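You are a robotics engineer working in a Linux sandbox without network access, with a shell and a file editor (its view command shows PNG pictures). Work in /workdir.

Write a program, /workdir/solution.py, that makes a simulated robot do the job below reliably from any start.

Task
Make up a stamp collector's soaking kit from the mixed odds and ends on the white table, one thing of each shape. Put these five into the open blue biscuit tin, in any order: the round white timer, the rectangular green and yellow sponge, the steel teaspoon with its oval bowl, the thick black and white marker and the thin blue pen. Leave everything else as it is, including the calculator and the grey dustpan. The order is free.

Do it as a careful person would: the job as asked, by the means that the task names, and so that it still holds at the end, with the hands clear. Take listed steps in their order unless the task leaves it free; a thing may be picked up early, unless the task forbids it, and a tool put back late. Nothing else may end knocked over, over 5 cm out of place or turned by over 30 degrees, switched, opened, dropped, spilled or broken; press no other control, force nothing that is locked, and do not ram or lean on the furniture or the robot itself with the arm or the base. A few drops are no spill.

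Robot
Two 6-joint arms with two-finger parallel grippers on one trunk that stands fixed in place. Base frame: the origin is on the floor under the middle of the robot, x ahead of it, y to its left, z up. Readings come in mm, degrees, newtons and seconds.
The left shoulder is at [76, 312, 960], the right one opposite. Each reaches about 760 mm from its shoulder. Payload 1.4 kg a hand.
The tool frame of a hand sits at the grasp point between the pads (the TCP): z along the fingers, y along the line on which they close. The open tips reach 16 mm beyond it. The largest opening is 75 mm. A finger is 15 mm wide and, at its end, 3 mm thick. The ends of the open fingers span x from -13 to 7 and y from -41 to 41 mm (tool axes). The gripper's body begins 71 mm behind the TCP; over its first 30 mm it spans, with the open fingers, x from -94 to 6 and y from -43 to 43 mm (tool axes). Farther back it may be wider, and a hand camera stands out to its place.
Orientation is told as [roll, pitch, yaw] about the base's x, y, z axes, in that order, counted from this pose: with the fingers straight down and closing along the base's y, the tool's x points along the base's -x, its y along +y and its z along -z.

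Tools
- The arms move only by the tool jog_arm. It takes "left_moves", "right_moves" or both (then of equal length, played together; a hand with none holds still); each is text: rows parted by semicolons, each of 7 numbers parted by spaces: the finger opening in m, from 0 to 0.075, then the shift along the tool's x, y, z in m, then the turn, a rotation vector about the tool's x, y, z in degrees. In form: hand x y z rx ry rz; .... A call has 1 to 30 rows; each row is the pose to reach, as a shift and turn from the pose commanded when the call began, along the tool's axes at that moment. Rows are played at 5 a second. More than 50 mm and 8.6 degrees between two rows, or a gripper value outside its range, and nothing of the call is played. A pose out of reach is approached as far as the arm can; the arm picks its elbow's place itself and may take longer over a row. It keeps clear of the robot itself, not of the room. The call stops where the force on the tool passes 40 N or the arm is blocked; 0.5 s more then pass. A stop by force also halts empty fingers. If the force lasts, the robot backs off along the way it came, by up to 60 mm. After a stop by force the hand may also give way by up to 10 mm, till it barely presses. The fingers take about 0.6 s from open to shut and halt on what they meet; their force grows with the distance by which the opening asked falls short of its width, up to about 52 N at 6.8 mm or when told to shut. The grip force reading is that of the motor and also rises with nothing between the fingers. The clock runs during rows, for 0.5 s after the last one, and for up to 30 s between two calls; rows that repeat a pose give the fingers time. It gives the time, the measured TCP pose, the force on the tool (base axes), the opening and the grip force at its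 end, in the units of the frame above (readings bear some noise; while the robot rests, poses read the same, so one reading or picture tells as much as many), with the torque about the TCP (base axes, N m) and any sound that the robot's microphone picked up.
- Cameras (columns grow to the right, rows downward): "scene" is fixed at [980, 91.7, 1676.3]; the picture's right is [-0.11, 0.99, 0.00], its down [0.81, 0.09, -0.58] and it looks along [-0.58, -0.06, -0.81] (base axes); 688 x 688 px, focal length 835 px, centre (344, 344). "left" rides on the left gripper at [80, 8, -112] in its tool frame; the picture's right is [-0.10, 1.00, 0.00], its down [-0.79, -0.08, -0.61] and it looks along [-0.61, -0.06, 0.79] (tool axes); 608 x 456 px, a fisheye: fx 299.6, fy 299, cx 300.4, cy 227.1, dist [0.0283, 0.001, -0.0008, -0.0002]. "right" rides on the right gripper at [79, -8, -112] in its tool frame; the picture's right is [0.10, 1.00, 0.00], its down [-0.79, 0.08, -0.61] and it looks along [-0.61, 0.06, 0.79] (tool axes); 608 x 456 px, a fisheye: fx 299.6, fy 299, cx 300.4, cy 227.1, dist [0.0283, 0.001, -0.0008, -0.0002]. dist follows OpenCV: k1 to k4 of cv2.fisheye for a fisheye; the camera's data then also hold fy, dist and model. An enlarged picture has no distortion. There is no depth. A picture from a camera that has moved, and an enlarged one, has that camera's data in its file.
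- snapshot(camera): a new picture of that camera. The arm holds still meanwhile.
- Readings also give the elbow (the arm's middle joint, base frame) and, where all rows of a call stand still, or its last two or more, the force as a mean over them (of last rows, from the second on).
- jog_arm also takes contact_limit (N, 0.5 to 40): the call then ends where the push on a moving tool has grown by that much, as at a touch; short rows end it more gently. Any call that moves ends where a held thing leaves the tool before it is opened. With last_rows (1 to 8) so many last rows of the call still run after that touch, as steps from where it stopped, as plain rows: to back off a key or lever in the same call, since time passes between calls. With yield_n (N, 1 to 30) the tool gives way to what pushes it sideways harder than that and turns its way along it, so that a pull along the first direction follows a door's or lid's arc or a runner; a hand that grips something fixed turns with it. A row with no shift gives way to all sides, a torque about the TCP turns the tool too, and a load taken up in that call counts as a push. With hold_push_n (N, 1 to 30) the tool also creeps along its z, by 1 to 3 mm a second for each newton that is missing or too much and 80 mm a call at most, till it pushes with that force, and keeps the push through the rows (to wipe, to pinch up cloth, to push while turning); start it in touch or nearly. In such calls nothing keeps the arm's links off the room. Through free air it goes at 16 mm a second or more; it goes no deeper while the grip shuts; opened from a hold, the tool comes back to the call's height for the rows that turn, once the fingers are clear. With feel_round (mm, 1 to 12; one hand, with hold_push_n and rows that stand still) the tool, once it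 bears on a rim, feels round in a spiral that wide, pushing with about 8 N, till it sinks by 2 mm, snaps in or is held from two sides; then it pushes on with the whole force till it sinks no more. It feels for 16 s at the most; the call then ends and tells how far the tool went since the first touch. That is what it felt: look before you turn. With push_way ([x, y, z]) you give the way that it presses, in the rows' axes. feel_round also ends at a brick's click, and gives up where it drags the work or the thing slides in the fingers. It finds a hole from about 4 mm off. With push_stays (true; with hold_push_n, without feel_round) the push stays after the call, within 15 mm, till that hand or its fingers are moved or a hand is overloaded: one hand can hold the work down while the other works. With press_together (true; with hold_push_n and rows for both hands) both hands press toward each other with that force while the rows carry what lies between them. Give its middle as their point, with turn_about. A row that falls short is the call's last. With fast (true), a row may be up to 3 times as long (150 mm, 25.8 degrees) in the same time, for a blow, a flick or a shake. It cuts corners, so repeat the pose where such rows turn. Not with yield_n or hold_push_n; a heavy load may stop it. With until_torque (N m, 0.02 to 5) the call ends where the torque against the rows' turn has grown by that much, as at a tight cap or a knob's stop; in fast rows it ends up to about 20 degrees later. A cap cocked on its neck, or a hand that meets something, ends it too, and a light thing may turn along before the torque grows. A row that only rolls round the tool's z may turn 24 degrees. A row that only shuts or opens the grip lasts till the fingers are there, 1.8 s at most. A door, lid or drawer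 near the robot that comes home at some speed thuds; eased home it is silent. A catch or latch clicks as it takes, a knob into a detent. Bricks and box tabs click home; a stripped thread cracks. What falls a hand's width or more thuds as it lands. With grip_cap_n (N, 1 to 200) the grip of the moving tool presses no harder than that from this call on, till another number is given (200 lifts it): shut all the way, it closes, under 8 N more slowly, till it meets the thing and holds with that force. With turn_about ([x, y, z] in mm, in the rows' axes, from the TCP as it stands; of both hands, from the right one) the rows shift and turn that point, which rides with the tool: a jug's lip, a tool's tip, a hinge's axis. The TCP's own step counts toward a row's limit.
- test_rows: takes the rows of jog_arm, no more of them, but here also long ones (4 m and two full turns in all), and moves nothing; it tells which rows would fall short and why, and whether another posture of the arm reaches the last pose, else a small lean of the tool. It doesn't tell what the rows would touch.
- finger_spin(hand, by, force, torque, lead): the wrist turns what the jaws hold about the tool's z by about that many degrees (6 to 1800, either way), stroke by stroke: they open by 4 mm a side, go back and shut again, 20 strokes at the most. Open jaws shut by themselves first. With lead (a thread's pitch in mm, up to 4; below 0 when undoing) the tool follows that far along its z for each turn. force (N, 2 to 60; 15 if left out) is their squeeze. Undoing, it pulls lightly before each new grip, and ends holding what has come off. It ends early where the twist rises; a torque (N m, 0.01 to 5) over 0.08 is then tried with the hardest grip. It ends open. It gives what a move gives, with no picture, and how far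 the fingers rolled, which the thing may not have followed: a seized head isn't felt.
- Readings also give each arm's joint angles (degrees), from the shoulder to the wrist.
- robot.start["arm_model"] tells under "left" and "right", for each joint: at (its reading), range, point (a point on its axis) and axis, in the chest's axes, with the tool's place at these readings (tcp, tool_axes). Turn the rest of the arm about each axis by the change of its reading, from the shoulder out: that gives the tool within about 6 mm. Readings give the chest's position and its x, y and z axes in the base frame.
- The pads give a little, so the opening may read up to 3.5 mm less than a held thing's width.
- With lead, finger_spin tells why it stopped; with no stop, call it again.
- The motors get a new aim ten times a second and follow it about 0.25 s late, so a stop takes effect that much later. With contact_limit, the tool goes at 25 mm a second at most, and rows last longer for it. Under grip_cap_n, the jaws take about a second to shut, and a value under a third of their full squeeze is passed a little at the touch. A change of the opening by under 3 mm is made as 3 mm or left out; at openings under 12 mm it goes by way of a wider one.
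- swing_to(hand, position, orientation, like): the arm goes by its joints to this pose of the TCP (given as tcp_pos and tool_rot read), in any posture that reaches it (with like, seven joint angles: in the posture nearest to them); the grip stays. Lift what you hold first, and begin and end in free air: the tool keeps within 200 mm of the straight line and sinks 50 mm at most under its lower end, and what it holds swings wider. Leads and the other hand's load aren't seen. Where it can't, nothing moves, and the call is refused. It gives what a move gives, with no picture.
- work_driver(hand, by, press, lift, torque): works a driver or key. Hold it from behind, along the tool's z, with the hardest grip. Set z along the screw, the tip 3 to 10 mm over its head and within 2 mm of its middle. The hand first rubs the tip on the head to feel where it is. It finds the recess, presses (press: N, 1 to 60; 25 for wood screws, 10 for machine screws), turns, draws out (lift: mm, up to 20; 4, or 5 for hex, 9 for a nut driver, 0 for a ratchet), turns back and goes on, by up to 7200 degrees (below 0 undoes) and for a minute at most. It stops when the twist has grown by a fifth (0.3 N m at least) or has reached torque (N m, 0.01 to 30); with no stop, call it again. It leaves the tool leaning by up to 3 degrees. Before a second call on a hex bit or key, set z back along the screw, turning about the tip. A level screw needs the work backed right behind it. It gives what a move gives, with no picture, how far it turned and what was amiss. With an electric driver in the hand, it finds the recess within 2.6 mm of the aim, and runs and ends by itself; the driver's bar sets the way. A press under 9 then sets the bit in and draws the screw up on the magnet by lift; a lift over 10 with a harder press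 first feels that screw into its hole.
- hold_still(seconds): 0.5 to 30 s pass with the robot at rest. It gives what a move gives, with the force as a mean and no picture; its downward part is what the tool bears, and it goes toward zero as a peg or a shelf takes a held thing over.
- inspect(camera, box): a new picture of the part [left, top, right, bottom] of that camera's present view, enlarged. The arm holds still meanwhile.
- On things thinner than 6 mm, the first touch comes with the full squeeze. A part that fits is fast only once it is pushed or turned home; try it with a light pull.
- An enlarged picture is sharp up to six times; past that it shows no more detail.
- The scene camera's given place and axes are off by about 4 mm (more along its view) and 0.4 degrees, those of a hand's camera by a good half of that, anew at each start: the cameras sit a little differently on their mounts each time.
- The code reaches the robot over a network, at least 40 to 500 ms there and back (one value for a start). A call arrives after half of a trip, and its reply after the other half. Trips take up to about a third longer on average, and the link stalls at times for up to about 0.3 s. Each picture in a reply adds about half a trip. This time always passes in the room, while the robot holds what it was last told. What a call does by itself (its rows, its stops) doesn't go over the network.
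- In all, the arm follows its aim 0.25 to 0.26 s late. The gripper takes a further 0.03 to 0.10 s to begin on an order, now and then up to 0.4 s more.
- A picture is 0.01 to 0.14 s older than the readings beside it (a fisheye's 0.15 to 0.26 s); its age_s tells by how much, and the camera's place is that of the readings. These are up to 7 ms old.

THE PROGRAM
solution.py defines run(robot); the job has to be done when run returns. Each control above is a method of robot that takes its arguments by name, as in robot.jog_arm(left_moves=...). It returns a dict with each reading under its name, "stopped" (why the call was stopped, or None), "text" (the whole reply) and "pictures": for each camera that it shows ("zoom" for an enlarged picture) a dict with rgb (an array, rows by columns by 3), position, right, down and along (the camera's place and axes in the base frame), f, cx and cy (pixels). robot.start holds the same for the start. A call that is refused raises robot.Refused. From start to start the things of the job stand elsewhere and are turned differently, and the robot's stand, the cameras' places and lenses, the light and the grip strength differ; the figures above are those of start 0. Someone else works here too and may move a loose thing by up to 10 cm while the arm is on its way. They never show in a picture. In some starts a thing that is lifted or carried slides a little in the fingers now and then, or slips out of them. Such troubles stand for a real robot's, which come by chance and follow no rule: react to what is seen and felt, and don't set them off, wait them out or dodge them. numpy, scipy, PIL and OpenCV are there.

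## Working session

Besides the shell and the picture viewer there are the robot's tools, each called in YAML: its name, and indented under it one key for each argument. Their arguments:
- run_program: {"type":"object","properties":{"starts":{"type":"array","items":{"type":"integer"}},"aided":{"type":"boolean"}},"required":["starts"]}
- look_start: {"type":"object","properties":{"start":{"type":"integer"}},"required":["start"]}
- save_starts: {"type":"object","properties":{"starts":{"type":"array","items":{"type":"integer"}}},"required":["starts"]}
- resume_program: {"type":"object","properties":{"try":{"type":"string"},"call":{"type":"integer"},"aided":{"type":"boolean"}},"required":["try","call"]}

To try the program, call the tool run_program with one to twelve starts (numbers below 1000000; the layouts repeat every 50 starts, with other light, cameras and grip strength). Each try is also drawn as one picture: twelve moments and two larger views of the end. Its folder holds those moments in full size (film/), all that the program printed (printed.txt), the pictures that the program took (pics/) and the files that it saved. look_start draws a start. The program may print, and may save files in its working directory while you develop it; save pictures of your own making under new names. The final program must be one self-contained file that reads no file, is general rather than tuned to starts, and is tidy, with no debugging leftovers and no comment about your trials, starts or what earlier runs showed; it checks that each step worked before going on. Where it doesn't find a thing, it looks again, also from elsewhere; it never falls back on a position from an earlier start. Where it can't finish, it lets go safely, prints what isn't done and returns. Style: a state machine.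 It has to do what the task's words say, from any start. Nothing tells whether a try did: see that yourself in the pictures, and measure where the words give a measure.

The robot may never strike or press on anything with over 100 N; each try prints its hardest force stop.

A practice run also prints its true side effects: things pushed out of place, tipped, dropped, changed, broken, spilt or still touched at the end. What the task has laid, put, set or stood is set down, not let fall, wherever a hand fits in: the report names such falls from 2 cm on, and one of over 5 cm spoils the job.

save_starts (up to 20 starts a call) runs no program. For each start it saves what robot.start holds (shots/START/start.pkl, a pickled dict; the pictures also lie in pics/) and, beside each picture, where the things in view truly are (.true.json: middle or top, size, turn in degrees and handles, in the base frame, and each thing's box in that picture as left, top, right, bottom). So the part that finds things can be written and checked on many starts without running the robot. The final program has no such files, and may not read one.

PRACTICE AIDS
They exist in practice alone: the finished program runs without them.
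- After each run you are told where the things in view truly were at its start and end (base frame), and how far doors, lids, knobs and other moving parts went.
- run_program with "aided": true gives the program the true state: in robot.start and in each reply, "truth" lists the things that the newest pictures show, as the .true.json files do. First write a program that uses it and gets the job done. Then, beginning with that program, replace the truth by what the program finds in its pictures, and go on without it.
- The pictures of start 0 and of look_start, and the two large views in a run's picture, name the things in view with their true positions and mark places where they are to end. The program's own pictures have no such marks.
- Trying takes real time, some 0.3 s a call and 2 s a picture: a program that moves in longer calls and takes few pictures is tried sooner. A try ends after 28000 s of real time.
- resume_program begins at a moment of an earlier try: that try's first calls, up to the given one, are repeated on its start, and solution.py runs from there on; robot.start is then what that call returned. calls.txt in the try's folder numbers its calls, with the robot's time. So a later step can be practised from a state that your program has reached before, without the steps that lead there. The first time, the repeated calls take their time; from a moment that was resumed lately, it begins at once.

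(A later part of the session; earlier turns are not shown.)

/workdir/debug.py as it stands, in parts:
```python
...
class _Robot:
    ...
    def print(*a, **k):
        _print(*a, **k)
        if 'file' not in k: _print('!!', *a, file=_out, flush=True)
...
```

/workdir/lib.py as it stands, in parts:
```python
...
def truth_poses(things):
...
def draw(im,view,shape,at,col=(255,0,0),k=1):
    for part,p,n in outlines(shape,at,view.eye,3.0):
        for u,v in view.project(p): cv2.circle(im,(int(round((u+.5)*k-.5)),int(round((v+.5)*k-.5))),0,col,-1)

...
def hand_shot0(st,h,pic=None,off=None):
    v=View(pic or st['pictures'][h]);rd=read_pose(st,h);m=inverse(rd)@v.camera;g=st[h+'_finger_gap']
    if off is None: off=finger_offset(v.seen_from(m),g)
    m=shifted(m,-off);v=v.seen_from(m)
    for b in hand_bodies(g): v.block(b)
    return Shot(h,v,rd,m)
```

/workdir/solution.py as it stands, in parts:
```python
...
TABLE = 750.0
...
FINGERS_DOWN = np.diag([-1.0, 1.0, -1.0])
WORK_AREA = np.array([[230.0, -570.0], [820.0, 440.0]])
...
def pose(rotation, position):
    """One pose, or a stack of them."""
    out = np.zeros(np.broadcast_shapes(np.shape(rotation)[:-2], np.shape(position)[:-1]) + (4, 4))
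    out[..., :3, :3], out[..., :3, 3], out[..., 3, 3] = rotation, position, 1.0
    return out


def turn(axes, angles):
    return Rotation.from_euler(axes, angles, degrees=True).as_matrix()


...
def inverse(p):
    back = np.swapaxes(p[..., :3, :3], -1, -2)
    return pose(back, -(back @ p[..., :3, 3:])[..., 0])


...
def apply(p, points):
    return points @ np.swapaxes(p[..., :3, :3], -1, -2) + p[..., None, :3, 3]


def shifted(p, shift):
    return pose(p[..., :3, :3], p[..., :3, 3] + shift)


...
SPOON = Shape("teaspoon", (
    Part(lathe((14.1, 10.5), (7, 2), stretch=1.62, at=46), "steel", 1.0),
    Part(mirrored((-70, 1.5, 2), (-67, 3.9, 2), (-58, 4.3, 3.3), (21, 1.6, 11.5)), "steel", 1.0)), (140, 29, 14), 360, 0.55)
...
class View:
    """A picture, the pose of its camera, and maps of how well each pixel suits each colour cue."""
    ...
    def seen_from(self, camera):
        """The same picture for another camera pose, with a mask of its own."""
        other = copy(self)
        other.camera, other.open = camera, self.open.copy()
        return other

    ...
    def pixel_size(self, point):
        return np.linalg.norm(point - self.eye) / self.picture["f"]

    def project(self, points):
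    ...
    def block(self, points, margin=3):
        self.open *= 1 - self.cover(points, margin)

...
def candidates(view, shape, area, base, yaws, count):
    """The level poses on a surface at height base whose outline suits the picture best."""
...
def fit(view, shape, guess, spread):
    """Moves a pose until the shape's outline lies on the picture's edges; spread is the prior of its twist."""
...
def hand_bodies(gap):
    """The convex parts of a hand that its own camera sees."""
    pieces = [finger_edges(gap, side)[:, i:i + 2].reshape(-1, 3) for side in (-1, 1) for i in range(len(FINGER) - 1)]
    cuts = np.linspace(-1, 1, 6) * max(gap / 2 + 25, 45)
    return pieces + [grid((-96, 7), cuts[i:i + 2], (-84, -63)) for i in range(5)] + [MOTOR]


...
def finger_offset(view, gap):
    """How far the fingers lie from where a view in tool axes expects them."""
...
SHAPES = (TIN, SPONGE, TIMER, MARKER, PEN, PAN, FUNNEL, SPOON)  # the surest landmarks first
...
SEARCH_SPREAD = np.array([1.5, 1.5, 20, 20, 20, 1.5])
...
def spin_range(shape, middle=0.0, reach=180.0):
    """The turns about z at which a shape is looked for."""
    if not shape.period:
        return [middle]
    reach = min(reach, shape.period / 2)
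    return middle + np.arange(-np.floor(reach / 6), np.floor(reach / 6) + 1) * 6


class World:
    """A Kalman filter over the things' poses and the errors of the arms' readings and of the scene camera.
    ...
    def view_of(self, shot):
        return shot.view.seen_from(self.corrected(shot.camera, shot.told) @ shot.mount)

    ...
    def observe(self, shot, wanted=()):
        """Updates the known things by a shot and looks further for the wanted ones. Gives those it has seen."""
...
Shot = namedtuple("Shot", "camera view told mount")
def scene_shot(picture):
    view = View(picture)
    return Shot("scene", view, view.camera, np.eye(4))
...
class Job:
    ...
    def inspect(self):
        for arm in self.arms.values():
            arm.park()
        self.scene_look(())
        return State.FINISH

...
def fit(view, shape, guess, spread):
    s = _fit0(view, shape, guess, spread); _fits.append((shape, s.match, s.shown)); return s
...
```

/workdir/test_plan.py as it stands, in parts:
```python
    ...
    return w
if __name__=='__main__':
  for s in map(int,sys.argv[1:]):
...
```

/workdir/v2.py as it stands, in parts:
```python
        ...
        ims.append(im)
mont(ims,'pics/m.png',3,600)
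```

View /workdir/runs/007_start0/film.png

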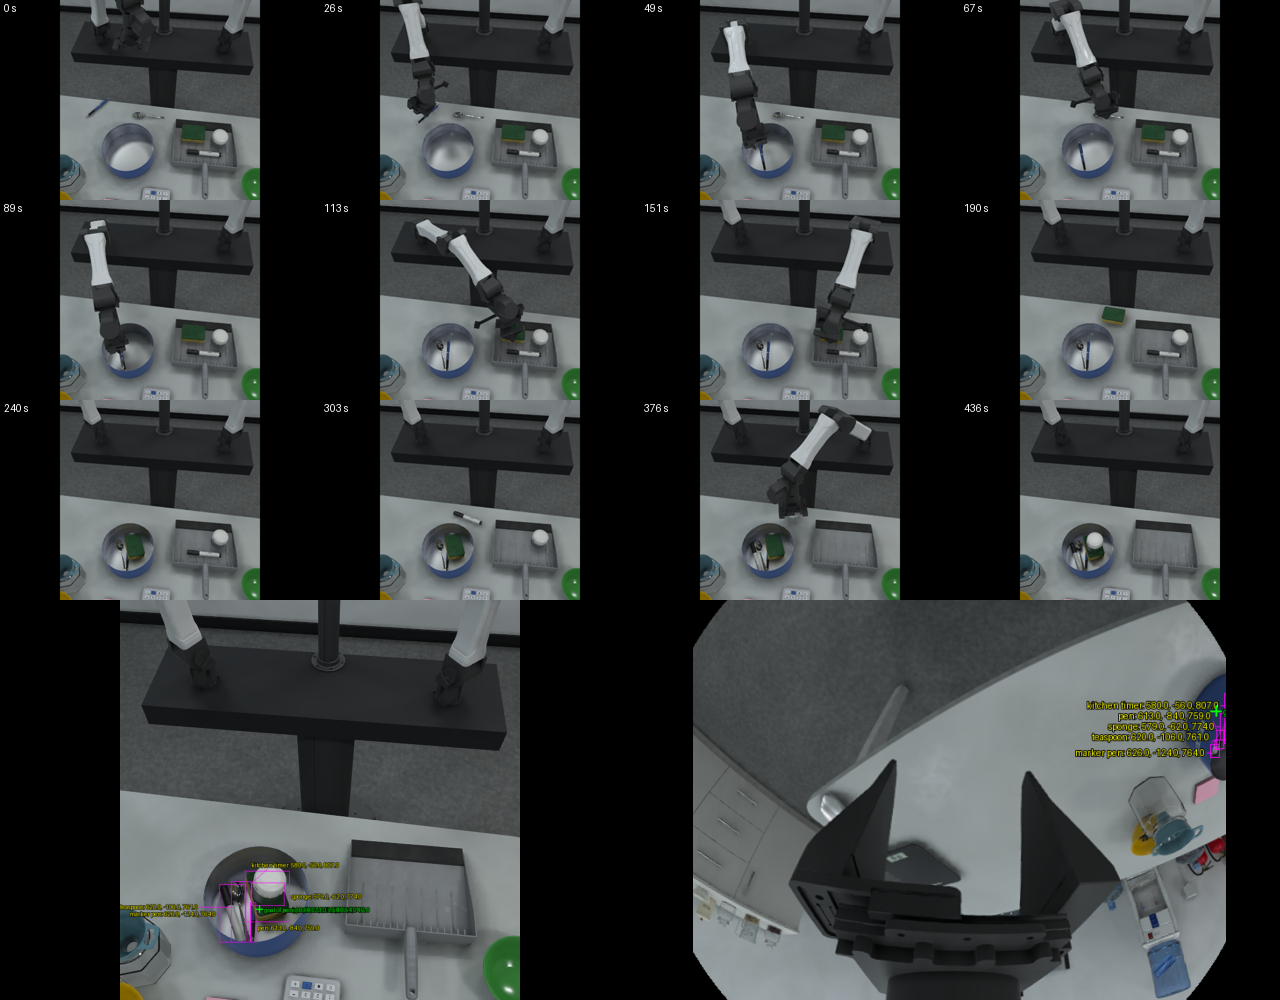

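```bash
cd /workdir && ls runs runs/007_start0 | head -80 && cut -c1-210 runs/007_start0/out.txt
```

```text
runs:
003_start4
004_start0
004_start10
004_start4
005_start20
005_start29
006_start4
007_start0

runs/007_start0:
calls.txt
film
film.png
look000.jpg
look001.jpg
look002.jpg
look003.jpg
look004.jpg
look005.jpg
look006.jpg
look007.jpg
look008.jpg
look009.jpg
look010.jpg
look011.jpg
look012.jpg
look013.jpg
look014.jpg
look015.jpg
look016.jpg
look017.jpg
look018.jpg
look019.jpg
look020.jpg
look021.jpg
look022.jpg
look023.jpg
look024.jpg
look025.jpg
look026.jpg
look027.jpg
look028.jpg
look029.jpg
look030.jpg
look031.jpg
look032.jpg
look033.jpg
look034.jpg
look035.jpg
look036.jpg
look037.jpg
look038.jpg
look039.jpg
look040.jpg
look041.jpg
look042.jpg
look043.jpg
out.txt
pics
printed.txt
shots.pkl
solution.py
[0] SURVEY 
   look#0 scene +bisc0.77/1.0 +spon0.99/1.0 +time0.99/1.0 +mark0.91/1.0 +pen0.91/1.0 +dust0.55/1.0 -jar 0.40/0.5 err [-0.2 -0.4  0.  -0.3 -0.  -2.9]
   look#1 right +bisc0.85/0.7 +spon0.99/0.6 +time0.99/0.9 +pen0.96/1.0 -teas0.51/1.0 err [-3.7  2.6 -0.8  1.9 -3.7 -4.2]
   look#2 left +spon0.98/0.8 +dust0.94/0.3 -jar 0.43/1.0 -teas0.71/1.0 err [ 0.9 -2.5 -1.4  1.6  2.5 -0.5]
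[0] CHOOSE 
   grip pen right cost 0.3 tin xyz [ 393. -260.  767.] post [ 20. -20. -43.] slack 99 bank 0
[0] APPROACH pen
   look#3 right -bisc0.76/0.6 +pen0.97/0.9 err [-3.7  2.6 -0.9  1.3 -5.3 -1.7]
   look#4 right +bisc0.99/0.5 +pen0.95/1.0 err [-2.9  1.9 -0.9 -2.2 -7.3 -0.2]
[4] GRIP pen
   lower 10/10 6/6 4/4 0/4 2/4 0/4 0/4 -> left 1.8 lat(tool) [-1.6  2.7  0.8] rot [-0.6 -0.5  0. ] F [-0.2, 0.1, 7.1]
   fingers 0.0 -> 8.8 force 36.2 moved [-2.3 -3.3 -0.4]
   held [-0.1  5.4  0.1  6.9 -0.2 -6.5] match 0.96 shown 0.60 gap 8.8
   look#5 right +bisc0.90/0.7 err [-2.9  2.  -0.9 -2.9 -7.3 -1.4]
[15] CARRY pen
   held [ 0.2 -2.3  0.2 -2.4  0.2  3.9] match 0.94 shown 0.57 gap 8.8
   look#6 right +bisc0.86/0.5 +spon0.53/0.4 +mark0.57/0.9 +dust0.77/0.6 err [-2.4  2.4 -2.1 -5.3 -4.7 -7. ]
   place cost 2.5 fall 0 [  2. -34.   0.] xyz [ 616. -106.  770.] post [31.  2.  3.] slack 32
[18] SET_DOWN pen
   lower 20/16 19/16 14/16 10/16 18/16 12/9 4/4 1/4 1/4 -> left 2.6 lat(tool) [-3.1 -1.   1.9] rot [ 0.1 -1.   0.1] F [0.4, 0.3, 2.8]
   fingers 22 -> 22.0 force 0.1 moved [-0.2 -0.  -0.1]
   fingers 75.0 -> 74.9 force 0.0 moved [2.4 1.1 7.4]
   look#7 right +bisc0.99/0.5 +spon0.66/0.4 +mark0.54/1.0 +pen0.89/0.7 +dust0.78/0.6 err [-2.1  2.6 -1.9 -5.8 -2.8 -8.2]
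[33] CHOOSE pen
[33] SEARCH teaspoon
   look#8 right +bisc0.87/0.4 +jar 0.41/0.8 -teas0.55/1.0 err [-2.7  2.  -2.  -5.2 -3.8 -5.9]
   look#9 scene +bisc0.76/1.0 +spon0.99/1.0 +time0.98/1.0 +mark0.91/1.0 +pen0.94/1.0 +dust0.57/1.0 +jar 0.41/0.5 +teas0.55/1.0 err [-0.5 -0.4 -0.2 -7.2 -0.5 -3.2]
[36] CHOOSE teaspoon
   grip teaspoon right cost 0.5 tin xyz [420. -30. 767.] post [16. 24. 55.] slack 122 bank 0
[36] APPROACH teaspoon
   look#10 right +bisc0.72/0.4 +spon0.53/0.4 +dust0.87/0.6 +teas0.47/1.0 err [-3.1  2.6 -1.4 -4.4 -7.6 -8.8]
[38] GRIP teaspoon
   lower 12/16 12/14 10/9 4/5 6/4 2/4 0/3 -0/2 0/2 -> left -1.8 lat(tool) [-0.9 -2.1  0.5] rot [ 0.4 -0.3 -0.5] F [-0.7, -1.7, 2.8]
   fingers 0.0 -> 5.0 force 32.1 moved [-0.1  0.9  0. ]
   held [ 0.5  0.4  0.7 -4.3  0.4  6.3] match 0.64 shown 0.56 gap 4.9
   look#11 right +bisc0.78/0.4 +spon0.58/0.7 -mark0.38/1.0 +dust0.79/0.6 err [-3.4  3.1 -1.7 -6.7 -8.9 -9.7]
[51] CARRY teaspoon
   held [0. 0. 0. 0. 0. 0.] match 0.08 shown 0.70 gap 4.9
   look#12 right +bisc0.82/0.6 +spon0.75/0.7 +time0.89/0.4 +mark0.59/1.0 +pen0.95/0.8 +dust0.78/0.7 +jar 0.33/0.7 err [-2.2  3.1 -1.7 -8.7 -3.2 -9. ]
   place cost 2.9 fall 0 [  2. -34.  12.] xyz [ 605. -113.  786.] post [28.  2.  3.] slack 30
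[54] SET_DOWN teaspoon
   lower 25/16 25/16 14/16 10/14 2/10 10/9 3/5 6/4 4/4 4/4 3/3 -> left -6.8 lat(tool) [ 0.1  0.1 -0. ] rot [-0.   0.1 -0.3] F [-12.4, -3.1, 1.3]
   fingers 17 -> 16.9 force 0.1 moved [1.6 0.4 0.6]
   fingers 75.0 -> 75.1 force 0.0 moved [0.3 0.1 4. ]
   look#13 right +bisc0.86/0.6 +spon0.70/0.6 +time0.93/0.4 +mark0.51/1.0 -pen0.10/0.9 +dust0.79/0.7 +jar 0.37/0.8 -teas0.23/0.8 err [-2.2  2.8 -2.  -8.4 -4.2 -7.3]
[69] CHOOSE teaspoon
   grip sponge right cost 3.8 tin xyz [488. 164. 777.] post [35. 23. 42.] slack 9 bank -8
[69] APPROACH sponge
   look#14 right +spon0.84/1.0 +time0.82/0.8 +mark0.73/1.0 +dust0.66/0.7 err [ -2.    3.7  -2.  -11.8  -7.4 -15.7]
[71] GRIP sponge
   lower 19/16 10/13 15/9 6/4 -0/2 -1/2 -> left 2.2 lat(tool) [-0.3 -0.5  0.3] rot [ 0.1 -0.1  0. ] F [-7.1, -6.7, 0.6]
   fingers 0.0 -> 35.5 force 8.7 moved [2.7 2.3 1.3]
!! grip, sponge: the fingers stand at 34 mm, so they don't hold it
[80] RECOVER sponge
   fingers 75.0 -> 74.9 force 0.1 moved [-1.2  0.6 -0.1]
   look#15 right +time0.89/1.0 +mark0.91/0.8 +dust0.75/0.7 -spon0.99/0.4 err [ -2.    4.1  -2.1 -12.3  -7.7 -18.7]
[84] CHOOSE sponge
[84] SEARCH sponge
   look#16 right -bisc0.84/0.6 +mark0.86/0.5 +jar 0.51/1.0 -spon0.86/0.3 err [ -3.    1.2  -0.8 -14.3  -5.  -13.5]
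   look#17 scene +bisc0.76/1.0 +time0.99/1.0 +mark0.91/1.0 -pen0.00/1.0 +dust0.58/1.0 +jar 0.40/0.5 -teas0.32/0.9 +spon1.00/1.0 err [ -0.4  -0.3  -0.2 -10.9  -3.4  -4.5]
[87] CHOOSE sponge
   grip sponge left cost 0.5 relay xyz [488. 164. 773.] post [  4. -15. -74.] slack 77 bank 0
[88] APPROACH sponge
   look#18 left +spon1.00/1.0 +mark0.82/0.5 +dust0.97/0.4 err [ 1.3 -2.7 -1.6  2.9 -7.1  0. ]
[90] GRIP sponge
   lower 16/16 13/16 12/12 8/7 4/4 2/4 4/3 -> left -0.5 lat(tool) [ 0.3 -0.1 -0.1] rot [0.1 0.1 0. ] F [-0.5, 1.2, 1.7]
   fingers 0.0 -> 40.3 force 9.2 moved [-1.  -0.  -0.8]
   held [ 1.4 -1.7 -1.2 -2.1  0.2  5.6] match 0.72 shown 0.76 gap 39.1
   look#19 left +bisc0.79/0.4 +mark0.88/0.6 -jar 0.06/0.4 err [ 0.8 -3.2 -1.4  0.7 -6.9 -0.9]
[101] CARRY sponge
   held [ 0.7 -0.2 -0.4 -0.3 -0.   0.3] match 0.74 shown 0.75 gap 39.1
   look#20 left +bisc0.84/0.7 +jar 0.35/1.0 err [ 1.5 -3.2 -1.8  2.3 -6.6 -0.4]
   place cost 0.8 fall 0  xyz [427.   7. 775.] post [ 10. -11. -57.] slack 64
[104] SET_DOWN sponge
   lower 10/10 5/6 5/4 4/4 4/4 2/4 1/2 0/2 1/2 -> left -6.7 lat(tool) [-0.4  0.9  0.1] rot [-0.2 -0.2  0.1] F [-2.1, 2.1, 3.4]
   fingers 74 -> 74.0 force 0.1 moved [ 2.2 -0.3 -1.1]
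   fingers 75.0 -> 74.2 force 0.2 moved [ 0.  -0.  -0.1]
   look#21 left +bisc0.90/0.5 +spon1.00/0.9 +jar 0.30/1.0 err [ 1.8 -3.3 -1.9  2.4 -6.5 -1.6]
[118] CHOOSE sponge
   grip sponge right cost 1.2 tin xyz [427.  23. 769.] post [25. 24. 41.] slack 107 bank 0
[120] APPROACH sponge
   look#22 right +spon0.99/0.6 +time0.97/1.0 +mark0.64/0.4 +dust0.73/0.8 err [ -2.2   3.6  -0.8  -1.8 -11.4 -11.4]
[123] GRIP sponge
   lower 28/16 3/14 12/13 9/8 3/4 4/4 4/4 -> left 0.1 lat(tool) [-0.2  0.2  0.1] rot [ 0.2 -0.1 -0.2] F [-0.3, -0.7, 1.5]
   fingers 0.0 -> 36.9 force 8.5 moved [1.  0.9 0.5]
   held [-0.2 -1.1 -0.   2.9  0.1  5.6] match 0.85 shown 0.87 gap 35.5
   look#23 right +mark0.47/1.0 +dust0.62/0.7 err [ -2.2   3.4  -1.3  -4.9 -10.3 -12. ]
[134] CARRY sponge
   held [ 0.2 -0.6  0.5 -0.3 -0.  -0.4] match 0.83 shown 0.86 gap 35.5
   look#24 right +time0.92/0.7 +mark0.86/1.0 -pen0.00/0.4 +dust0.64/0.7 -jar 0.17/0.4 -teas0.08/0.5 -bisc0.88/0.3 err [-1.5  3.3 -2.  -6.9 -3.  -9. ]
   place cost 2.9 fall 6 [-18.  22.   6.] xyz [594. -54. 784.] post [32. -2. -2.] slack 39
[137] SET_DOWN sponge
   lower 19/16 14/16 16/16 16/16 17/16 12/10 0/5 6/4 6/4 -> left -0.0 lat(tool) [ 1.5  0.6 -1. ] rot [0.  0.4 0.2] F [-2.6, -1.4, 1.6]
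   fingers 74 -> 74.5 force 0.0 moved [ 0.3 -0.5 -0.3]
   fingers 75.0 -> 74.5 force 0.0 moved [-0.3  0.4 -0.2]
   look#25 right +bisc0.94/0.5 +spon1.00/0.5 +time0.94/0.7 +mark0.84/1.0 -pen0.05/0.7 +dust0.66/0.7 +jar 0.20/0.4 -teas0.09/0.8 err [ -1.7   2.9  -2.   -6.9  -2.5 -10.8]
[151] CHOOSE sponge
   grip marker left cost 0.7 relay xyz [569. 219. 771.] post [ 10.  -8. -79.] slack 33 bank 8
[152] APPROACH marker
   look#26 left +time0.91/1.0 +mark0.95/1.0 +dust0.85/0.8 err [ 1.8 -3.4 -1.8 -0.8 -5.6  2. ]
[155] GRIP marker
   lower 21/16 12/16 16/16 14/14 10/8 3/4 5/4 3/4 0/4 0/3 -> left -0.8 lat(tool) [ 0.6 -0.9 -0.2] rot [ 0.2  0.1 -0. ] F [-2.4, 0.2, 3.4]
   fingers 0.0 -> 16.0 force 24.4 moved [ 3.5 -0.4 -1. ]
   held [ 0.3  1.6 -0.1  3.6  0.3  0.1] match 0.93 shown 0.66 gap 16.0
   look#27 left +time0.91/1.0 +dust0.84/0.8 err [ 1.5 -3.5 -1.9 -1.6 -7.7  3.2]
[169] CARRY marker
   held [ 0.2 -0.   0.1  0.1  0.  -0.2] match 0.86 shown 0.65 gap 16.0
   look#28 left +bisc0.89/0.6 +time0.97/0.7 +dust0.83/0.4 err [ 1.2 -2.9 -1.9  0.9 -8.9 -1.6]
   held [ 0.1  0.   0.2  0.1 -0.1 -0.1] match 0.81 shown 0.65 gap 15.8
   look#29 left +bisc0.79/0.6 err [ 1.5 -3.1 -1.8  3.4 -7.3 -1.8]
   place cost 0.6 fall 0  xyz [427. -28. 767.] post [  5. -10. -64.] slack 31
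[175] SET_DOWN marker
   lower 7/9 0/6 5/6 4/4 3/4 3/4 0/4 -0/4 -> left -0.4 lat(tool) [-0.   0.1  0. ] rot [-0.2  0.2 -0.1] F [-4.4, 3.3, 4.7]
   fingers 29 -> 29.0 force 0.1 moved [ 1.3 -0.5 -1.3]
   fingers 75.0 -> 75.1 force 0.1 moved [0.  0.3 0.4]
   look#30 left +bisc0.81/0.5 +mark0.91/1.0 err [ 1.7 -3.2 -2.   3.4 -8.5 -2.1]
[189] CHOOSE marker
   grip marker right cost 0.3 tin xyz [427. -30. 767.] post [23. 17. 35.] slack 138 bank 0
[190] APPROACH marker
   look#31 right +bisc0.85/0.5 +time0.92/0.8 +mark0.73/1.0 +dust0.81/0.4 err [-2.4  3.4 -1.8 -5.9 -7.  -8.1]
[193] GRIP marker
   lower 13/13 9/8 4/5 5/4 3/4 0/3 0/3 -> left -1.1 lat(tool) [-0.2 -0.5  0.1] rot [-0. -0.  0.] F [-0.8, 0.6, 5.2]
   fingers 0.0 -> 15.7 force 25.5 moved [-1.2  1.1 -0.2]
   held [ 0.1  0.8  0.2  1.9  0.  -0.6] match 0.98 shown 0.65 gap 15.7
   look#32 right +bisc0.88/0.6 +dust0.85/0.5 err [-2.4  3.2 -1.8 -6.8 -8.3 -9.3]
[204] CARRY marker
   held [-0.   0.1 -0.   0.2 -0.  -0. ] match 0.91 shown 0.65 gap 15.7
   look#33 right +bisc0.81/0.5 +spon0.99/0.6 +time0.93/0.5 -pen0.00/0.5 +dust0.76/0.6 +jar 0.30/0.7 -teas0.04/0.4 err [-1.8  3.1 -1.9 -7.6 -2.6 -8.5]
   place cost 5.2 fall 7 [  2. -38.  24.] xyz [ 614. -112.  795.] post [29.  2.  4.] slack 24
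[208] SET_DOWN marker
   lower 29/16 12/16 16/14 4/8 2/6 3/6 4/4 -0/4 10/4 -> left -2.5 lat(tool) [ 2.8  1.9 -1.5] rot [-0.3  0.7  0.1] F [-0.6, -0.3, 0.2]
   fingers 29 -> 28.6 force 0.0 moved [ 1.2 -0.8 -0.2]
   fingers 75.0 -> 75.1 force 0.1 moved [-1.5 -0.6 -0.2]
   look#34 right +bisc0.72/0.6 +spon1.00/0.8 +time0.99/0.4 +mark0.90/0.8 -pen0.04/0.9 +dust0.76/0.6 +jar 0.32/0.7 -teas0.25/0.5 err [-1.9  3.  -2.1 -7.  -2.5 -8.8]
[221] CHOOSE marker
   grip timer left cost 0.0 relay xyz [509. 278. 776.] post [16.  0.  0.] slack 91 bank 0
[222] APPROACH timer
   look#35 left +bisc0.94/0.7 +time0.93/1.0 +dust0.81/0.8 err [ 0.8 -2.4 -1.8  1.4 -3.1  1.2]
[224] GRIP timer
   lower 12/16 16/16 14/16 15/16 13/13 8/8 3/4 5/4 4/2 -> left -1.5 lat(tool) [ 2.   0.1 -0.6] rot [-0.   0.4  0. ] F [-3.2, 0.1, 1.1]
   fingers 0.0 -> 61.4 force 25.6 moved [0.1 0.  0. ]
   held [ 0.3 -1.2 -0.1 -5.5  0.1  3.1] match 0.96 shown 0.61 gap 61.4
   look#36 left +bisc0.94/0.7 -mark0.00/0.2 +dust1.00/0.4 err [ 0.9 -1.8 -1.7  1.4 -2.2  1.5]
[237] CARRY timer
   held [-0.3 -0.6  0.1 -1.   0.1  0.8] match 0.66 shown 0.60 gap 61.4
   look#37 left +dust0.96/0.4 +jar 0.35/1.0 err [ 0.8 -2.1 -2.2  2.8 -6.8  0.5]
   place cost 0.4 fall 0  xyz [419.   0. 775.] post [ 9. 11. 51.] slack 64
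[240] SET_DOWN timer
   lower 4/9 9/7 5/4 3/4 2/4 0/4 0/4 -> left -1.5 lat(tool) [-0.6 -1.2  0.2] rot [ 0.3 -0.1  0. ] F [3.0, -3.0, 3.4]
   fingers 74 -> 74.3 force 0.1 moved [ 1.  -1.  -0.3]
   fingers 75.0 -> 74.3 force 0.1 moved [-0.1 -0.1 -0.1]
   look#38 left +time0.83/0.9 +dust0.91/0.4 +jar 0.39/0.8 err [ 0.8 -2.3 -2.2  2.8 -8.2  0.6]
[252] CHOOSE timer
   grip timer right cost 0.2 tin xyz [423.  -4. 773.] post [28.  0.  0.] slack 141 bank 0
[254] APPROACH timer
   look#39 right +bisc0.85/0.8 +time0.83/1.0 +dust0.73/0.9 err [-2.1  2.9 -2.6 -4.9 -8.5 -7.7]
[256] GRIP timer
   lower 11/16 16/16 16/16 16/16 11/10 5/6 3/4 4/4 5/2 -> left -3.8 lat(tool) [ 1.7  0.2 -0.9] rot [-0.   0.3 -0.1] F [-1.7, -1.4, 1.8]
   fingers 0.0 -> 61.2 force 25.8 moved [0.4 1.3 0.1]
   held [-0.1 -0.6  0.  -3.4  0.1 -1. ] match 0.75 shown 0.59 gap 61.2
   look#40 right +bisc0.84/0.8 -mark0.77/0.3 err [-1.9  2.8 -2.7 -5.3 -8.8 -8.8]
[269] CARRY timer
   held [-0.  -1.2 -0.  -2.1 -0.1  1.4] match 0.87 shown 0.59 gap 61.2
   look#41 right +bisc0.59/0.6 +spon0.98/0.5 +mark0.56/0.8 -pen0.06/0.9 +dust0.80/0.5 -teas0.01/1.0 err [-2.1  3.1 -1.9 -6.4 -5.1 -8.5]
   place cost 4.1 fall 0 [-14.  26.  43.] xyz [571. -64. 818.] post [26.  4.  9.] slack 31
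[272] SET_DOWN timer
   lower 30/10 -2/3 -> left -1.8 lat(tool) [-1.8 -0.4  0.9] rot [ 0.3 -0.7 -0.1] F [12.1, 6.1, -1.9]
   fingers 74 -> 74.2 force 0.1 moved [2.1 0.5 2.7]
   fingers 75.0 -> 74.2 force 0.3 moved [ 0.1 -0.1 -0.2]
   look#42 right +bisc0.65/0.7 +spon0.94/0.5 +time0.74/0.9 +mark0.56/0.8 -pen0.06/0.9 +dust0.95/0.4 -teas0.00/0.8 err [-2.2  3.2 -2.4 -5.8 -4.4 -7.7]
[278] CHOOSE timer
[278] INSPECT timer
   look#43 scene +bisc0.78/1.0 +spon0.91/0.7 +time0.84/1.0 +mark0.70/0.9 -pen0.16/1.0 +dust0.56/1.0 +jar 0.40/0.5 -teas0.13/0.8 err [-0.5 -0.3 -0.9 -3.7 -6.1 -4.1]
[281] FINISH timer
!! All five things are in the tin.
cpu 33 s, calls 281
```

```bash
cd /workdir && python3 - <<'E'
import json,collections,numpy as np
C=collections.defaultdict(list)
for s in range(30):
    th={}
    for c in ['left','right','scene']:
        for t in json.load(open(f'shots/{s}/pics/000_{c}.true.json'))['things']: th[t['name']]=t
    for n,t in th.items(): C[n].append((t.get('centre',t.get('top')),t.get('size')))
for n,v in C.items():
    p=np.array([a for a,b in v]);print(f'{n:22s}',len(v),p.min(0).round(),p.max(0).round(),v[0][1])
E
cat runs/007_start0/printed.txt | head -30; tail -5 runs/007_start0/calls.txt | cut -c1-200
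```

```text
kitchen timer          30 [454. 154. 771.] [618. 280. 771.] [62.0, 62.0, 34.0]
biscuit tin            30 [ 528. -249.  754.] [705. -73. 792.] [196.0, 196.0, 85.0]
sponge                 30 [437.  49. 770.] [601. 175. 770.] None
marker pen             30 [514.  94. 763.] [678. 220. 763.] [135.0, 20.0, 18.0]
teaspoon               30 [ 338. -271.  757.] [519.  -2. 757.] [140.0, 29.0, 14.0]
pen                    30 [ 326. -460.  755.] [ 629. -258.  755.] [142.0, 12.0, 10.0]
dial                   21 [454. 154. 802.] [590. 280. 802.] None
dustpan                6 [532. 120. 782.] [636. 122. 782.] [343.0, 245.0, 64.0]
funnel                 4 [ 677. -320.  856.] [ 677. -320.  856.] [121.0, 87.0, 72.0]
grip, sponge: the fingers stand at 34 mm, so they don't hold it
All five things are in the tin.
277 428.9 s jog_arm
278 429.2 s snapshot
279 431.2 s jog_arm
280 435.3 s jog_arm
281 435.7 s snapshot
```

```bash
cd /workdir && cat src/[a-f]_*.py > solution.py && cat >> solution.py <<'E'

import pickle
def run(robot):
    st = robot.start; w = World(); out = []
    def hand_shot(h, pic, off=None):
        rd = pose(turn("xyz", st[f"{h}_tool_rot"]) @ FINGERS_DOWN, st[f"{h}_tcp_pos"]); v = View(pic); m = inverse(rd) @ v.camera; g = st[h + '_finger_gap']
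        if off is None: off = finger_offset(v.seen_from(m), g)
        m = shifted(m, -off); v = v.seen_from(m)
        for b in hand_bodies(g): v.block(b)
        return Shot(h, v, rd, m), off
    shots = {'scene': scene_shot(st['pictures']['scene'])}; offs = {}
    for h in ('right', 'left'): shots[h], offs[h] = hand_shot(h, st['pictures'][h])
    for c, sh in shots.items(): w.observe(sh, [x for x in SHAPES[:-1] if x not in w.at])
    truth = [t for t in st['truth'] if t['name'] == 'teaspoon']
    for c in ('scene', 'right'):
        view = w.view_of(shots[c])
        for other, at in w.at.items():
            for part in other.parts: view.block(apply(at, part.points), 1)
        ss = [fit(view, SPOON, fit(view, SPOON, g, SEARCH_SPREAD).pose, SEARCH_SPREAD) for g in candidates(view, SPOON, WORK_AREA, TABLE, spin_range(SPOON), 6)]
        for s in sorted(ss, key=lambda s: -s.match)[:4]:
            px = view.project(s.pose[:3, 3]); half = 110 / view.pixel_size(s.pose[:3, 3]); H, W = view.open.shape
            half = min(half, 220); cx, cy = np.clip(px[0], half, W - half), np.clip(px[1], half, H - half)
            box = [int(cx - half), int(cy - half), int(cx + half), int(cy + half)]
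            rep = robot.inspect(camera=c, box=box)
            out.append(dict(camera=c, box=box, pic=rep['pictures']['zoom'], pose=s.pose, match=s.match, shown=s.shown))
    pickle.dump(dict(start={k: v for k, v in st.items()}, zooms=out, at={k.name: v for k, v in w.at.items()}, error=w.error, offs=offs, truth=truth), open('z.pkl', 'wb'))
E
```

```text
(no output)
```

run_program:
  starts: [51,52,53,55,56,57,58,59,61,62,63,64]
  aided: true

```text
start 51: the program ran to its end; ended at 6 s after 8 calls; force stops 0; side effects: none; picture: runs/008_start51/film.png
truly, at the start (base frame, mm): kitchen timer middle [590.0, 199.0, 771.0], turned -90.0 degrees; biscuit tin top [622.0, -109.0, 754.0], turned -8.0 degrees; sponge middle [573.0, 94.0, 770.0]; marker pen middle [650.0, 139.0, 763.0], turned -90.0 degrees; teaspoon middle [426.0, -134.0, 757.0], turned -94.0 degrees; pen middle [629.0, -389.0, 755.0], turned 176.0 degrees; biscuit tin middle [622.0, -109.0, 792.0], turned -8.0 degrees
truly, at the end (base frame, mm): kitchen timer middle [590.0, 199.0, 771.0], turned -90.0 degrees; biscuit tin top [622.0, -109.0, 754.0], turned -8.0 degrees; sponge middle [573.0, 94.0, 770.0]; marker pen middle [650.0, 139.0, 763.0], turned -90.0 degrees; teaspoon middle [426.0, -134.0, 757.0], turned -94.0 degrees; pen middle [629.0, -389.0, 755.0], turned 176.0 degrees; biscuit tin middle [622.0, -109.0, 792.0], turned -8.0 degrees

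start 52: the program ran to its end; ended at 9 s after 8 calls; force stops 0; side effects: none; picture: runs/008_start52/film.png
truly, at the start (base frame, mm): kitchen timer middle [551.0, 230.0, 771.0], turned -90.0 degrees; biscuit tin top [585.0, -114.0, 754.0], turned -17.0 degrees; sponge middle [534.0, 125.0, 770.0]; marker pen middle [611.0, 170.0, 763.0], turned -90.0 degrees; teaspoon middle [350.0, -142.0, 757.0], turned 88.0 degrees; pen middle [413.0, -297.0, 755.0], turned -148.0 degrees; biscuit tin middle [585.0, -114.0, 792.0], turned -17.0 degrees; dial middle [551.0, 230.0, 802.0], turned to 0.0 degrees (shut 0.0, open 355.0)
truly, at the end (base frame, mm): kitchen timer middle [551.0, 230.0, 771.0], turned -90.0 degrees; biscuit tin top [585.0, -114.0, 754.0], turned -17.0 degrees; sponge middle [534.0, 125.0, 770.0]; marker pen middle [611.0, 170.0, 763.0], turned -90.0 degrees; teaspoon middle [350.0, -142.0, 757.0], turned 88.0 degrees; pen middle [413.0, -297.0, 755.0], turned -148.0 degrees; biscuit tin middle [585.0, -114.0, 792.0], turned -17.0 degrees; dial middle [551.0, 230.0, 802.0], turned to 0.0 degrees (shut 0.0, open 355.0)
truly, parts that move: dial turns from 0 (shut) to 355 (open) degrees: 0 at the start, 0 to 0 on the way, 0 at the end

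start 53: the program ran to its end; ended at 7 s after 8 calls; force stops 0; side effects: none; picture: runs/008_start53/film.png
truly, at the start (base frame, mm): kitchen timer middle [534.0, 230.0, 771.0], turned -90.0 degrees; biscuit tin top [594.0, -137.0, 754.0], turned 85.0 degrees; sponge middle [517.0, 125.0, 770.0]; marker pen middle [594.0, 170.0, 763.0], turned -90.0 degrees; teaspoon middle [379.0, -77.0, 757.0], turned -22.0 degrees; pen middle [456.0, -333.0, 755.0], turned -146.0 degrees; biscuit tin middle [594.0, -137.0, 792.0], turned 85.0 degrees; dial middle [534.0, 230.0, 802.0], turned to 0.0 degrees (shut 0.0, open 355.0)
truly, at the end (base frame, mm): kitchen timer middle [534.0, 230.0, 771.0], turned -90.0 degrees; biscuit tin top [594.0, -137.0, 754.0], turned 85.0 degrees; sponge middle [517.0, 125.0, 770.0]; marker pen middle [594.0, 170.0, 763.0], turned -90.0 degrees; teaspoon middle [379.0, -77.0, 757.0], turned -22.0 degrees; pen middle [456.0, -333.0, 755.0], turned -146.0 degrees; biscuit tin middle [594.0, -137.0, 792.0], turned 85.0 degrees; dial middle [534.0, 230.0, 802.0], turned to 0.0 degrees (shut 0.0, open 355.0)
truly, parts that move: dial turns from 0 (shut) to 355 (open) degrees: 0 at the start, 0 to 0 on the way, 0 at the end

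start 55: the program ran to its end; ended at 7 s after 8 calls; force stops 0; side effects: none; picture: runs/008_start55/film.png
truly, at the start (base frame, mm): kitchen timer middle [590.0, 186.0, 771.0], turned -90.0 degrees; biscuit tin top [683.0, -128.0, 754.0], turned 94.0 degrees; sponge middle [573.0, 81.0, 770.0]; marker pen middle [650.0, 126.0, 763.0], turned -90.0 degrees; teaspoon middle [463.0, -66.0, 757.0], turned 7.0 degrees; pen middle [528.0, -442.0, 755.0], turned 101.0 degrees
truly, at the end (base frame, mm): kitchen timer middle [590.0, 186.0, 771.0], turned -90.0 degrees; biscuit tin top [683.0, -128.0, 754.0], turned 94.0 degrees; sponge middle [573.0, 81.0, 770.0]; marker pen middle [650.0, 126.0, 763.0], turned -90.0 degrees; teaspoon middle [463.0, -66.0, 757.0], turned 7.0 degrees; pen middle [528.0, -442.0, 755.0], turned 101.0 degrees

start 56: the program ran to its end; ended at 9 s after 8 calls; force stops 0; side effects: none; picture: runs/008_start56/film.png
truly, at the start (base frame, mm): kitchen timer middle [537.0, 180.0, 771.0], turned -90.0 degrees; biscuit tin top [600.0, -119.0, 754.0], turned 93.0 degrees; sponge middle [520.0, 75.0, 770.0]; marker pen middle [597.0, 120.0, 763.0], turned -90.0 degrees; teaspoon middle [372.0, -230.0, 757.0], turned 128.0 degrees; pen middle [464.0, -321.0, 755.0], turned 94.0 degrees; dial middle [537.0, 180.0, 802.0], turned to 0.0 degrees (shut 0.0, open 355.0); biscuit tin middle [600.0, -119.0, 792.0], turned 93.0 degrees
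truly, at the end (base frame, mm): kitchen timer middle [537.0, 180.0, 771.0], turned -90.0 degrees; biscuit tin top [600.0, -119.0, 754.0], turned 93.0 degrees; sponge middle [520.0, 75.0, 770.0]; marker pen middle [597.0, 120.0, 763.0], turned -90.0 degrees; teaspoon middle [372.0, -230.0, 757.0], turned 128.0 degrees; pen middle [464.0, -321.0, 755.0], turned 94.0 degrees; dial middle [537.0, 180.0, 802.0], turned to 0.0 degrees (shut 0.0, open 355.0); biscuit tin middle [600.0, -119.0, 792.0], turned 93.0 degrees
truly, parts that move: dial turns from 0 (shut) to 355 (open) degrees: 0 at the start, 0 to 0 on the way, 0 at the end

start 57: the program ran to its end; ended at 8 s after 8 calls; force stops 0; side effects: none; picture: runs/008_start57/film.png
truly, at the start (base frame, mm): kitchen timer middle [590.0, 182.0, 771.0], turned -90.0 degrees; biscuit tin top [650.0, -148.0, 754.0], turned -90.0 degrees; sponge middle [573.0, 77.0, 770.0]; marker pen middle [650.0, 122.0, 763.0], turned -90.0 degrees; teaspoon middle [468.0, -155.0, 757.0], turned -165.0 degrees; pen middle [625.0, -403.0, 755.0], turned -16.0 degrees; biscuit tin middle [650.0, -148.0, 792.0], turned -90.0 degrees
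truly, at the end (base frame, mm): kitchen timer middle [590.0, 182.0, 771.0], turned -90.0 degrees; biscuit tin top [650.0, -148.0, 754.0], turned -90.0 degrees; sponge middle [573.0, 77.0, 770.0]; marker pen middle [650.0, 122.0, 763.0], turned -90.0 degrees; teaspoon middle [468.0, -155.0, 757.0], turned -165.0 degrees; pen middle [625.0, -403.0, 755.0], turned -16.0 degrees; biscuit tin middle [650.0, -148.0, 792.0], turned -90.0 degrees

start 58: the program ran to its end; ended at 7 s after 8 calls; force stops 0; side effects: none; picture: runs/008_start58/film.png
truly, at the start (base frame, mm): kitchen timer middle [608.0, 180.0, 771.0], turned -90.0 degrees; biscuit tin top [612.0, -158.0, 754.0], turned -95.0 degrees; sponge middle [591.0, 75.0, 770.0]; marker pen middle [668.0, 120.0, 763.0], turned -90.0 degrees; teaspoon middle [470.0, -165.0, 757.0], turned 88.0 degrees; pen middle [451.0, -328.0, 755.0], turned 60.0 degrees; dial middle [608.0, 180.0, 802.0], turned to 0.0 degrees (shut 0.0, open 355.0); biscuit tin middle [612.0, -158.0, 792.0], turned -95.0 degrees
truly, at the end (base frame, mm): kitchen timer middle [608.0, 180.0, 771.0], turned -90.0 degrees; biscuit tin top [612.0, -158.0, 754.0], turned -95.0 degrees; sponge middle [591.0, 75.0, 770.0]; marker pen middle [668.0, 120.0, 763.0], turned -90.0 degrees; teaspoon middle [470.0, -165.0, 757.0], turned 88.0 degrees; pen middle [451.0, -328.0, 755.0], turned 60.0 degrees; dial middle [608.0, 180.0, 802.0], turned to 0.0 degrees (shut 0.0, open 355.0); biscuit tin middle [612.0, -158.0, 792.0], turned -95.0 degrees
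truly, parts that move: dial turns from 0 (shut) to 355 (open) degrees: 0 at the start, 0 to 0 on the way, 0 at the end

start 59: the program ran to its end; ended at 9 s after 8 calls; force stops 0; side effects: none; picture: runs/008_start59/film.png
truly, at the start (base frame, mm): kitchen timer middle [608.0, 230.0, 771.0], turned -90.0 degrees; biscuit tin top [668.0, -100.0, 754.0], turned -90.0 degrees; sponge middle [591.0, 125.0, 770.0]; marker pen middle [668.0, 170.0, 763.0], turned -90.0 degrees; teaspoon middle [519.0, -69.0, 757.0], turned 99.0 degrees; pen middle [526.0, -354.0, 755.0], turned 115.0 degrees
truly, at the end (base frame, mm): kitchen timer middle [608.0, 230.0, 771.0], turned -90.0 degrees; biscuit tin top [668.0, -100.0, 754.0], turned -90.0 degrees; sponge middle [591.0, 125.0, 770.0]; marker pen middle [668.0, 170.0, 763.0], turned -90.0 degrees; teaspoon middle [519.0, -69.0, 757.0], turned 99.0 degrees; pen middle [526.0, -354.0, 755.0], turned 115.0 degrees

start 61: the program ran to its end; ended at 8 s after 8 calls; force stops 0; side effects: none; picture: runs/008_start61/film.png
truly, at the start (base frame, mm): kitchen timer middle [500.0, 180.0, 771.0], turned -90.0 degrees; biscuit tin top [529.0, -249.0, 754.0], turned 110.0 degrees; sponge middle [483.0, 75.0, 770.0]; marker pen middle [560.0, 120.0, 763.0], turned -90.0 degrees; teaspoon middle [449.0, -42.0, 757.0], turned 178.0 degrees; pen middle [460.0, -451.0, 755.0], turned -176.0 degrees; dial middle [500.0, 180.0, 802.0], turned to 0.0 degrees (shut 0.0, open 355.0); dustpan middle [578.0, 120.0, 782.0], turned 180.0 degrees; biscuit tin middle [529.0, -249.0, 792.0], turned 110.0 degrees
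truly, at the end (base frame, mm): kitchen timer middle [500.0, 180.0, 771.0], turned -90.0 degrees; biscuit tin top [529.0, -249.0, 754.0], turned 110.0 degrees; sponge middle [483.0, 75.0, 770.0]; marker pen middle [560.0, 120.0, 763.0], turned -90.0 degrees; teaspoon middle [449.0, -42.0, 757.0], turned 178.0 degrees; pen middle [460.0, -451.0, 755.0], turned -176.0 degrees; dial middle [500.0, 180.0, 802.0], turned to 0.0 degrees (shut 0.0, open 355.0); dustpan middle [578.0, 120.0, 782.0], turned 180.0 degrees; biscuit tin middle [529.0, -249.0, 792.0], turned 110.0 degrees
truly, parts that move: dial turns from 0 (shut) to 355 (open) degrees: 0 at the start, 0 to 0 on the way, 0 at the end

start 62: the program ran to its end; ended at 8 s after 8 calls; force stops 0; side effects: none; picture: runs/008_start62/film.png
truly, at the start (base frame, mm): kitchen timer middle [540.0, 185.0, 771.0], turned -90.0 degrees; biscuit tin top [528.0, -123.0, 754.0], turned -4.0 degrees; sponge middle [523.0, 80.0, 770.0]; marker pen middle [600.0, 125.0, 763.0], turned -90.0 degrees; teaspoon middle [389.0, -222.0, 757.0], turned -85.0 degrees; pen middle [454.0, -351.0, 755.0], turned -72.0 degrees; biscuit tin middle [528.0, -123.0, 792.0], turned -4.0 degrees; dial middle [540.0, 185.0, 802.0], turned to 0.0 degrees (shut 0.0, open 355.0)
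truly, at the end (base frame, mm): kitchen timer middle [540.0, 185.0, 771.0], turned -90.0 degrees; biscuit tin top [528.0, -123.0, 754.0], turned -4.0 degrees; sponge middle [523.0, 80.0, 770.0]; marker pen middle [600.0, 125.0, 763.0], turned -90.0 degrees; teaspoon middle [389.0, -222.0, 757.0], turned -85.0 degrees; pen middle [454.0, -351.0, 755.0], turned -72.0 degrees; biscuit tin middle [528.0, -123.0, 792.0], turned -4.0 degrees; dial middle [540.0, 185.0, 802.0], turned to 0.0 degrees (shut 0.0, open 355.0)
truly, parts that move: dial turns from 0 (shut) to 355 (open) degrees: 0 at the start, 0 to 0 on the way, 0 at the end

start 63: the program ran to its end; ended at 9 s after 8 calls; force stops 0; side effects: none; picture: runs/008_start63/film.png
truly, at the start (base frame, mm): kitchen timer middle [577.0, 180.0, 771.0], turned -90.0 degrees; biscuit tin top [667.0, -131.0, 754.0], turned -2.0 degrees; sponge middle [560.0, 75.0, 770.0]; marker pen middle [637.0, 120.0, 763.0], turned -90.0 degrees; teaspoon middle [417.0, -210.0, 757.0], turned -151.0 degrees; pen middle [539.0, -447.0, 755.0], turned 118.0 degrees; dial middle [577.0, 180.0, 802.0], turned to 0.0 degrees (shut 0.0, open 355.0); dustpan middle [655.0, 120.0, 782.0], turned 180.0 degrees
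truly, at the end (base frame, mm): kitchen timer middle [577.0, 180.0, 771.0], turned -90.0 degrees; biscuit tin top [667.0, -131.0, 754.0], turned -2.0 degrees; sponge middle [560.0, 75.0, 770.0]; marker pen middle [637.0, 120.0, 763.0], turned -90.0 degrees; teaspoon middle [417.0, -210.0, 757.0], turned -151.0 degrees; pen middle [539.0, -447.0, 755.0], turned 118.0 degrees; dial middle [577.0, 180.0, 802.0], turned to 0.0 degrees (shut 0.0, open 355.0); dustpan middle [655.0, 120.0, 782.0], turned 180.0 degrees
truly, parts that move: dial turns from 0 (shut) to 355 (open) degrees: 0 at the start, 0 to 0 on the way, 0 at the end

start 64: the program ran to its end; ended at 7 s after 8 calls; force stops 0; side effects: none; picture: runs/008_start64/film.png
truly, at the start (base frame, mm): kitchen timer middle [590.0, 187.0, 771.0], turned -90.0 degrees; biscuit tin top [645.0, -122.0, 754.0], turned -172.0 degrees; sponge middle [573.0, 82.0, 770.0]; marker pen middle [650.0, 127.0, 763.0], turned -90.0 degrees; teaspoon middle [466.0, -265.0, 757.0], turned -87.0 degrees; pen middle [601.0, -404.0, 755.0], turned -29.0 degrees; dial middle [590.0, 187.0, 802.0], turned to 0.0 degrees (shut 0.0, open 355.0)
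truly, at the end (base frame, mm): kitchen timer middle [590.0, 187.0, 771.0], turned -90.0 degrees; biscuit tin top [645.0, -122.0, 754.0], turned -172.0 degrees; sponge middle [573.0, 82.0, 770.0]; marker pen middle [650.0, 127.0, 763.0], turned -90.0 degrees; teaspoon middle [466.0, -265.0, 757.0], turned -87.0 degrees; pen middle [601.0, -404.0, 755.0], turned -29.0 degrees; dial middle [590.0, 187.0, 802.0], turned to 0.0 degrees (shut 0.0, open 355.0)
truly, parts that move: dial turns from 0 (shut) to 355 (open) degrees: 0 at the start, 0 to 0 on the way, 0 at the end
```

```bash
ls /workdir/runs
```

```text
003_start4
004_start0
004_start10
004_start4
005_start20
005_start29
006_start4
007_start0
008_start51
008_start52
008_start53
008_start55
008_start56
008_start57
008_start58
008_start59
008_start61
008_start62
008_start63
008_start64
```

```bash
cd /workdir && cat > z1.py <<'E'
from lib import *
import os
def load(s):
    d=pickle.load(open(glob.glob(f'runs/008_start{s}/z.pkl')[0],'rb'));w=World();w.at={x:d['at'][x.name] for x in SHAPES if x.name in d['at']};w.error=d['error'];return d,w
def zshot(d,z):
    return scene_shot(z['pic']) if z['camera']=='scene' else hand_shot0(d['start'],'right',z['pic'],d['offs']['right'])
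if __name__=='__main__':
  ims=[]
  for s in [51,52,53,55,56,57,58,59,61,62,63,64]:
    d,w=load(s);T=truth_poses(d['truth'])[SPOON];o=f'{s} '
    for z in d['zooms']:
        sh=zshot(d,z);v=w.view_of(sh);c=z['pose'][:2,3]
        ss=[fit(v,SPOON,fit(v,SPOON,g,SEARCH_SPREAD).pose,SEARCH_SPREAD) for g in [z['pose']]+candidates(v,SPOON,c+[[-40],[40]],TABLE,spin_range(SPOON),2)]
        b=max(ss,key=lambda s:s.match*min(s.shown,.7));ok=np.linalg.norm(b.pose[:2,3]-T[:2,3])<15
        o+=' %s%s%.2f>%.2f'%('*' if ok else '',z['camera'][0],z['match'],b.match)
        if ok or b.match>.45:
            im=z['pic']['rgb'].copy();draw(im,v,SPOON,b.pose);im=cv2.resize(im,(320,320));cv2.putText(im,'%d %s %.2f'%(s,z['camera'][0],b.match),(3,16),0,.5,(0,255,0) if ok else (255,0,0),2);ims.append(im)
    print(o,z['pic']['rgb'].shape)
  ims=ims[:30];ims+=[ims[0]*0]*(-len(ims)%6)
  cv2.imwrite('pics/m.png',np.vstack([np.hstack(ims[i:i+6]) for i in range(0,len(ims),6)])[...,::-1])
E
python3 z1.py
```

```text
51  s0.71>0.34 *s0.46>0.44 s0.46>0.28 s0.44>0.39 *r0.57>0.55 *r0.49>0.53 r0.37>0.34 r0.35>0.24 (608, 608, 3)
52  s0.56>0.37 *s0.51>0.32 s0.31>0.25 *s0.30>0.42 r1.00>0.32 r0.96>0.31 *r0.71>0.55 *r0.33>0.32 (608, 608, 3)
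53  s0.56>0.32 *s0.49>0.42 *s0.29>0.37 s0.28>0.26 *r0.57>0.48 r0.54>0.30 *r0.38>0.45 r0.31>0.24 (608, 608, 3)
55  s0.50>0.30 *s0.42>0.45 *s0.39>0.39 s0.33>0.38 *r0.62>0.21 r0.34>0.19 r0.33>0.22 r0.25>0.16 (608, 608, 3)
56  *s0.46>0.33 *s0.44>0.31 *s0.37>0.37 *s0.29>0.31 *r0.69>0.42 *r0.68>0.44 r0.49>0.55 *r0.31>0.47 (608, 608, 3)
57  s0.36>0.26 s0.35>0.27 s0.29>0.27 s0.25>0.26 *r0.83>0.52 r0.36>0.29 *r0.31>0.56 r0.31>0.20 (608, 608, 3)
58  *s0.52>0.36 s0.44>0.35 s0.37>0.31 s0.35>0.25 *r0.64>0.36 *r0.31>0.36 *r0.31>0.38 r0.27>0.21 (608, 608, 3)
59  s0.61>0.37 *s0.45>0.42 s0.43>0.32 *s0.38>0.45 *r0.74>0.43 *r0.36>0.29 *r0.34>0.28 r0.31>0.25 (608, 608, 3)
61  s0.63>0.28 s0.43>0.33 *s0.38>0.33 s0.36>0.28 r0.75>0.35 *r0.51>0.54 r0.35>0.19 r0.31>0.20 (608, 608, 3)
62  *s0.61>0.45 *s0.60>0.46 *s0.59>0.43 s0.31>0.19 *r0.66>0.47 *r0.65>0.47 r0.31>0.35 r0.24>0.24 (608, 608, 3)
63  s0.69>0.31 *s0.53>0.44 s0.38>0.34 s0.35>0.34 *r0.54>0.52 *r0.29>0.51 *r0.25>0.52 r0.24>0.18 (608, 608, 3)
64  *s0.72>0.32 s0.40>0.35 *s0.38>0.32 s0.25>0.28 r0.54>0.35 r0.41>0.20 r0.40>0.17 r0.35>0.23 (608, 608, 3)
```

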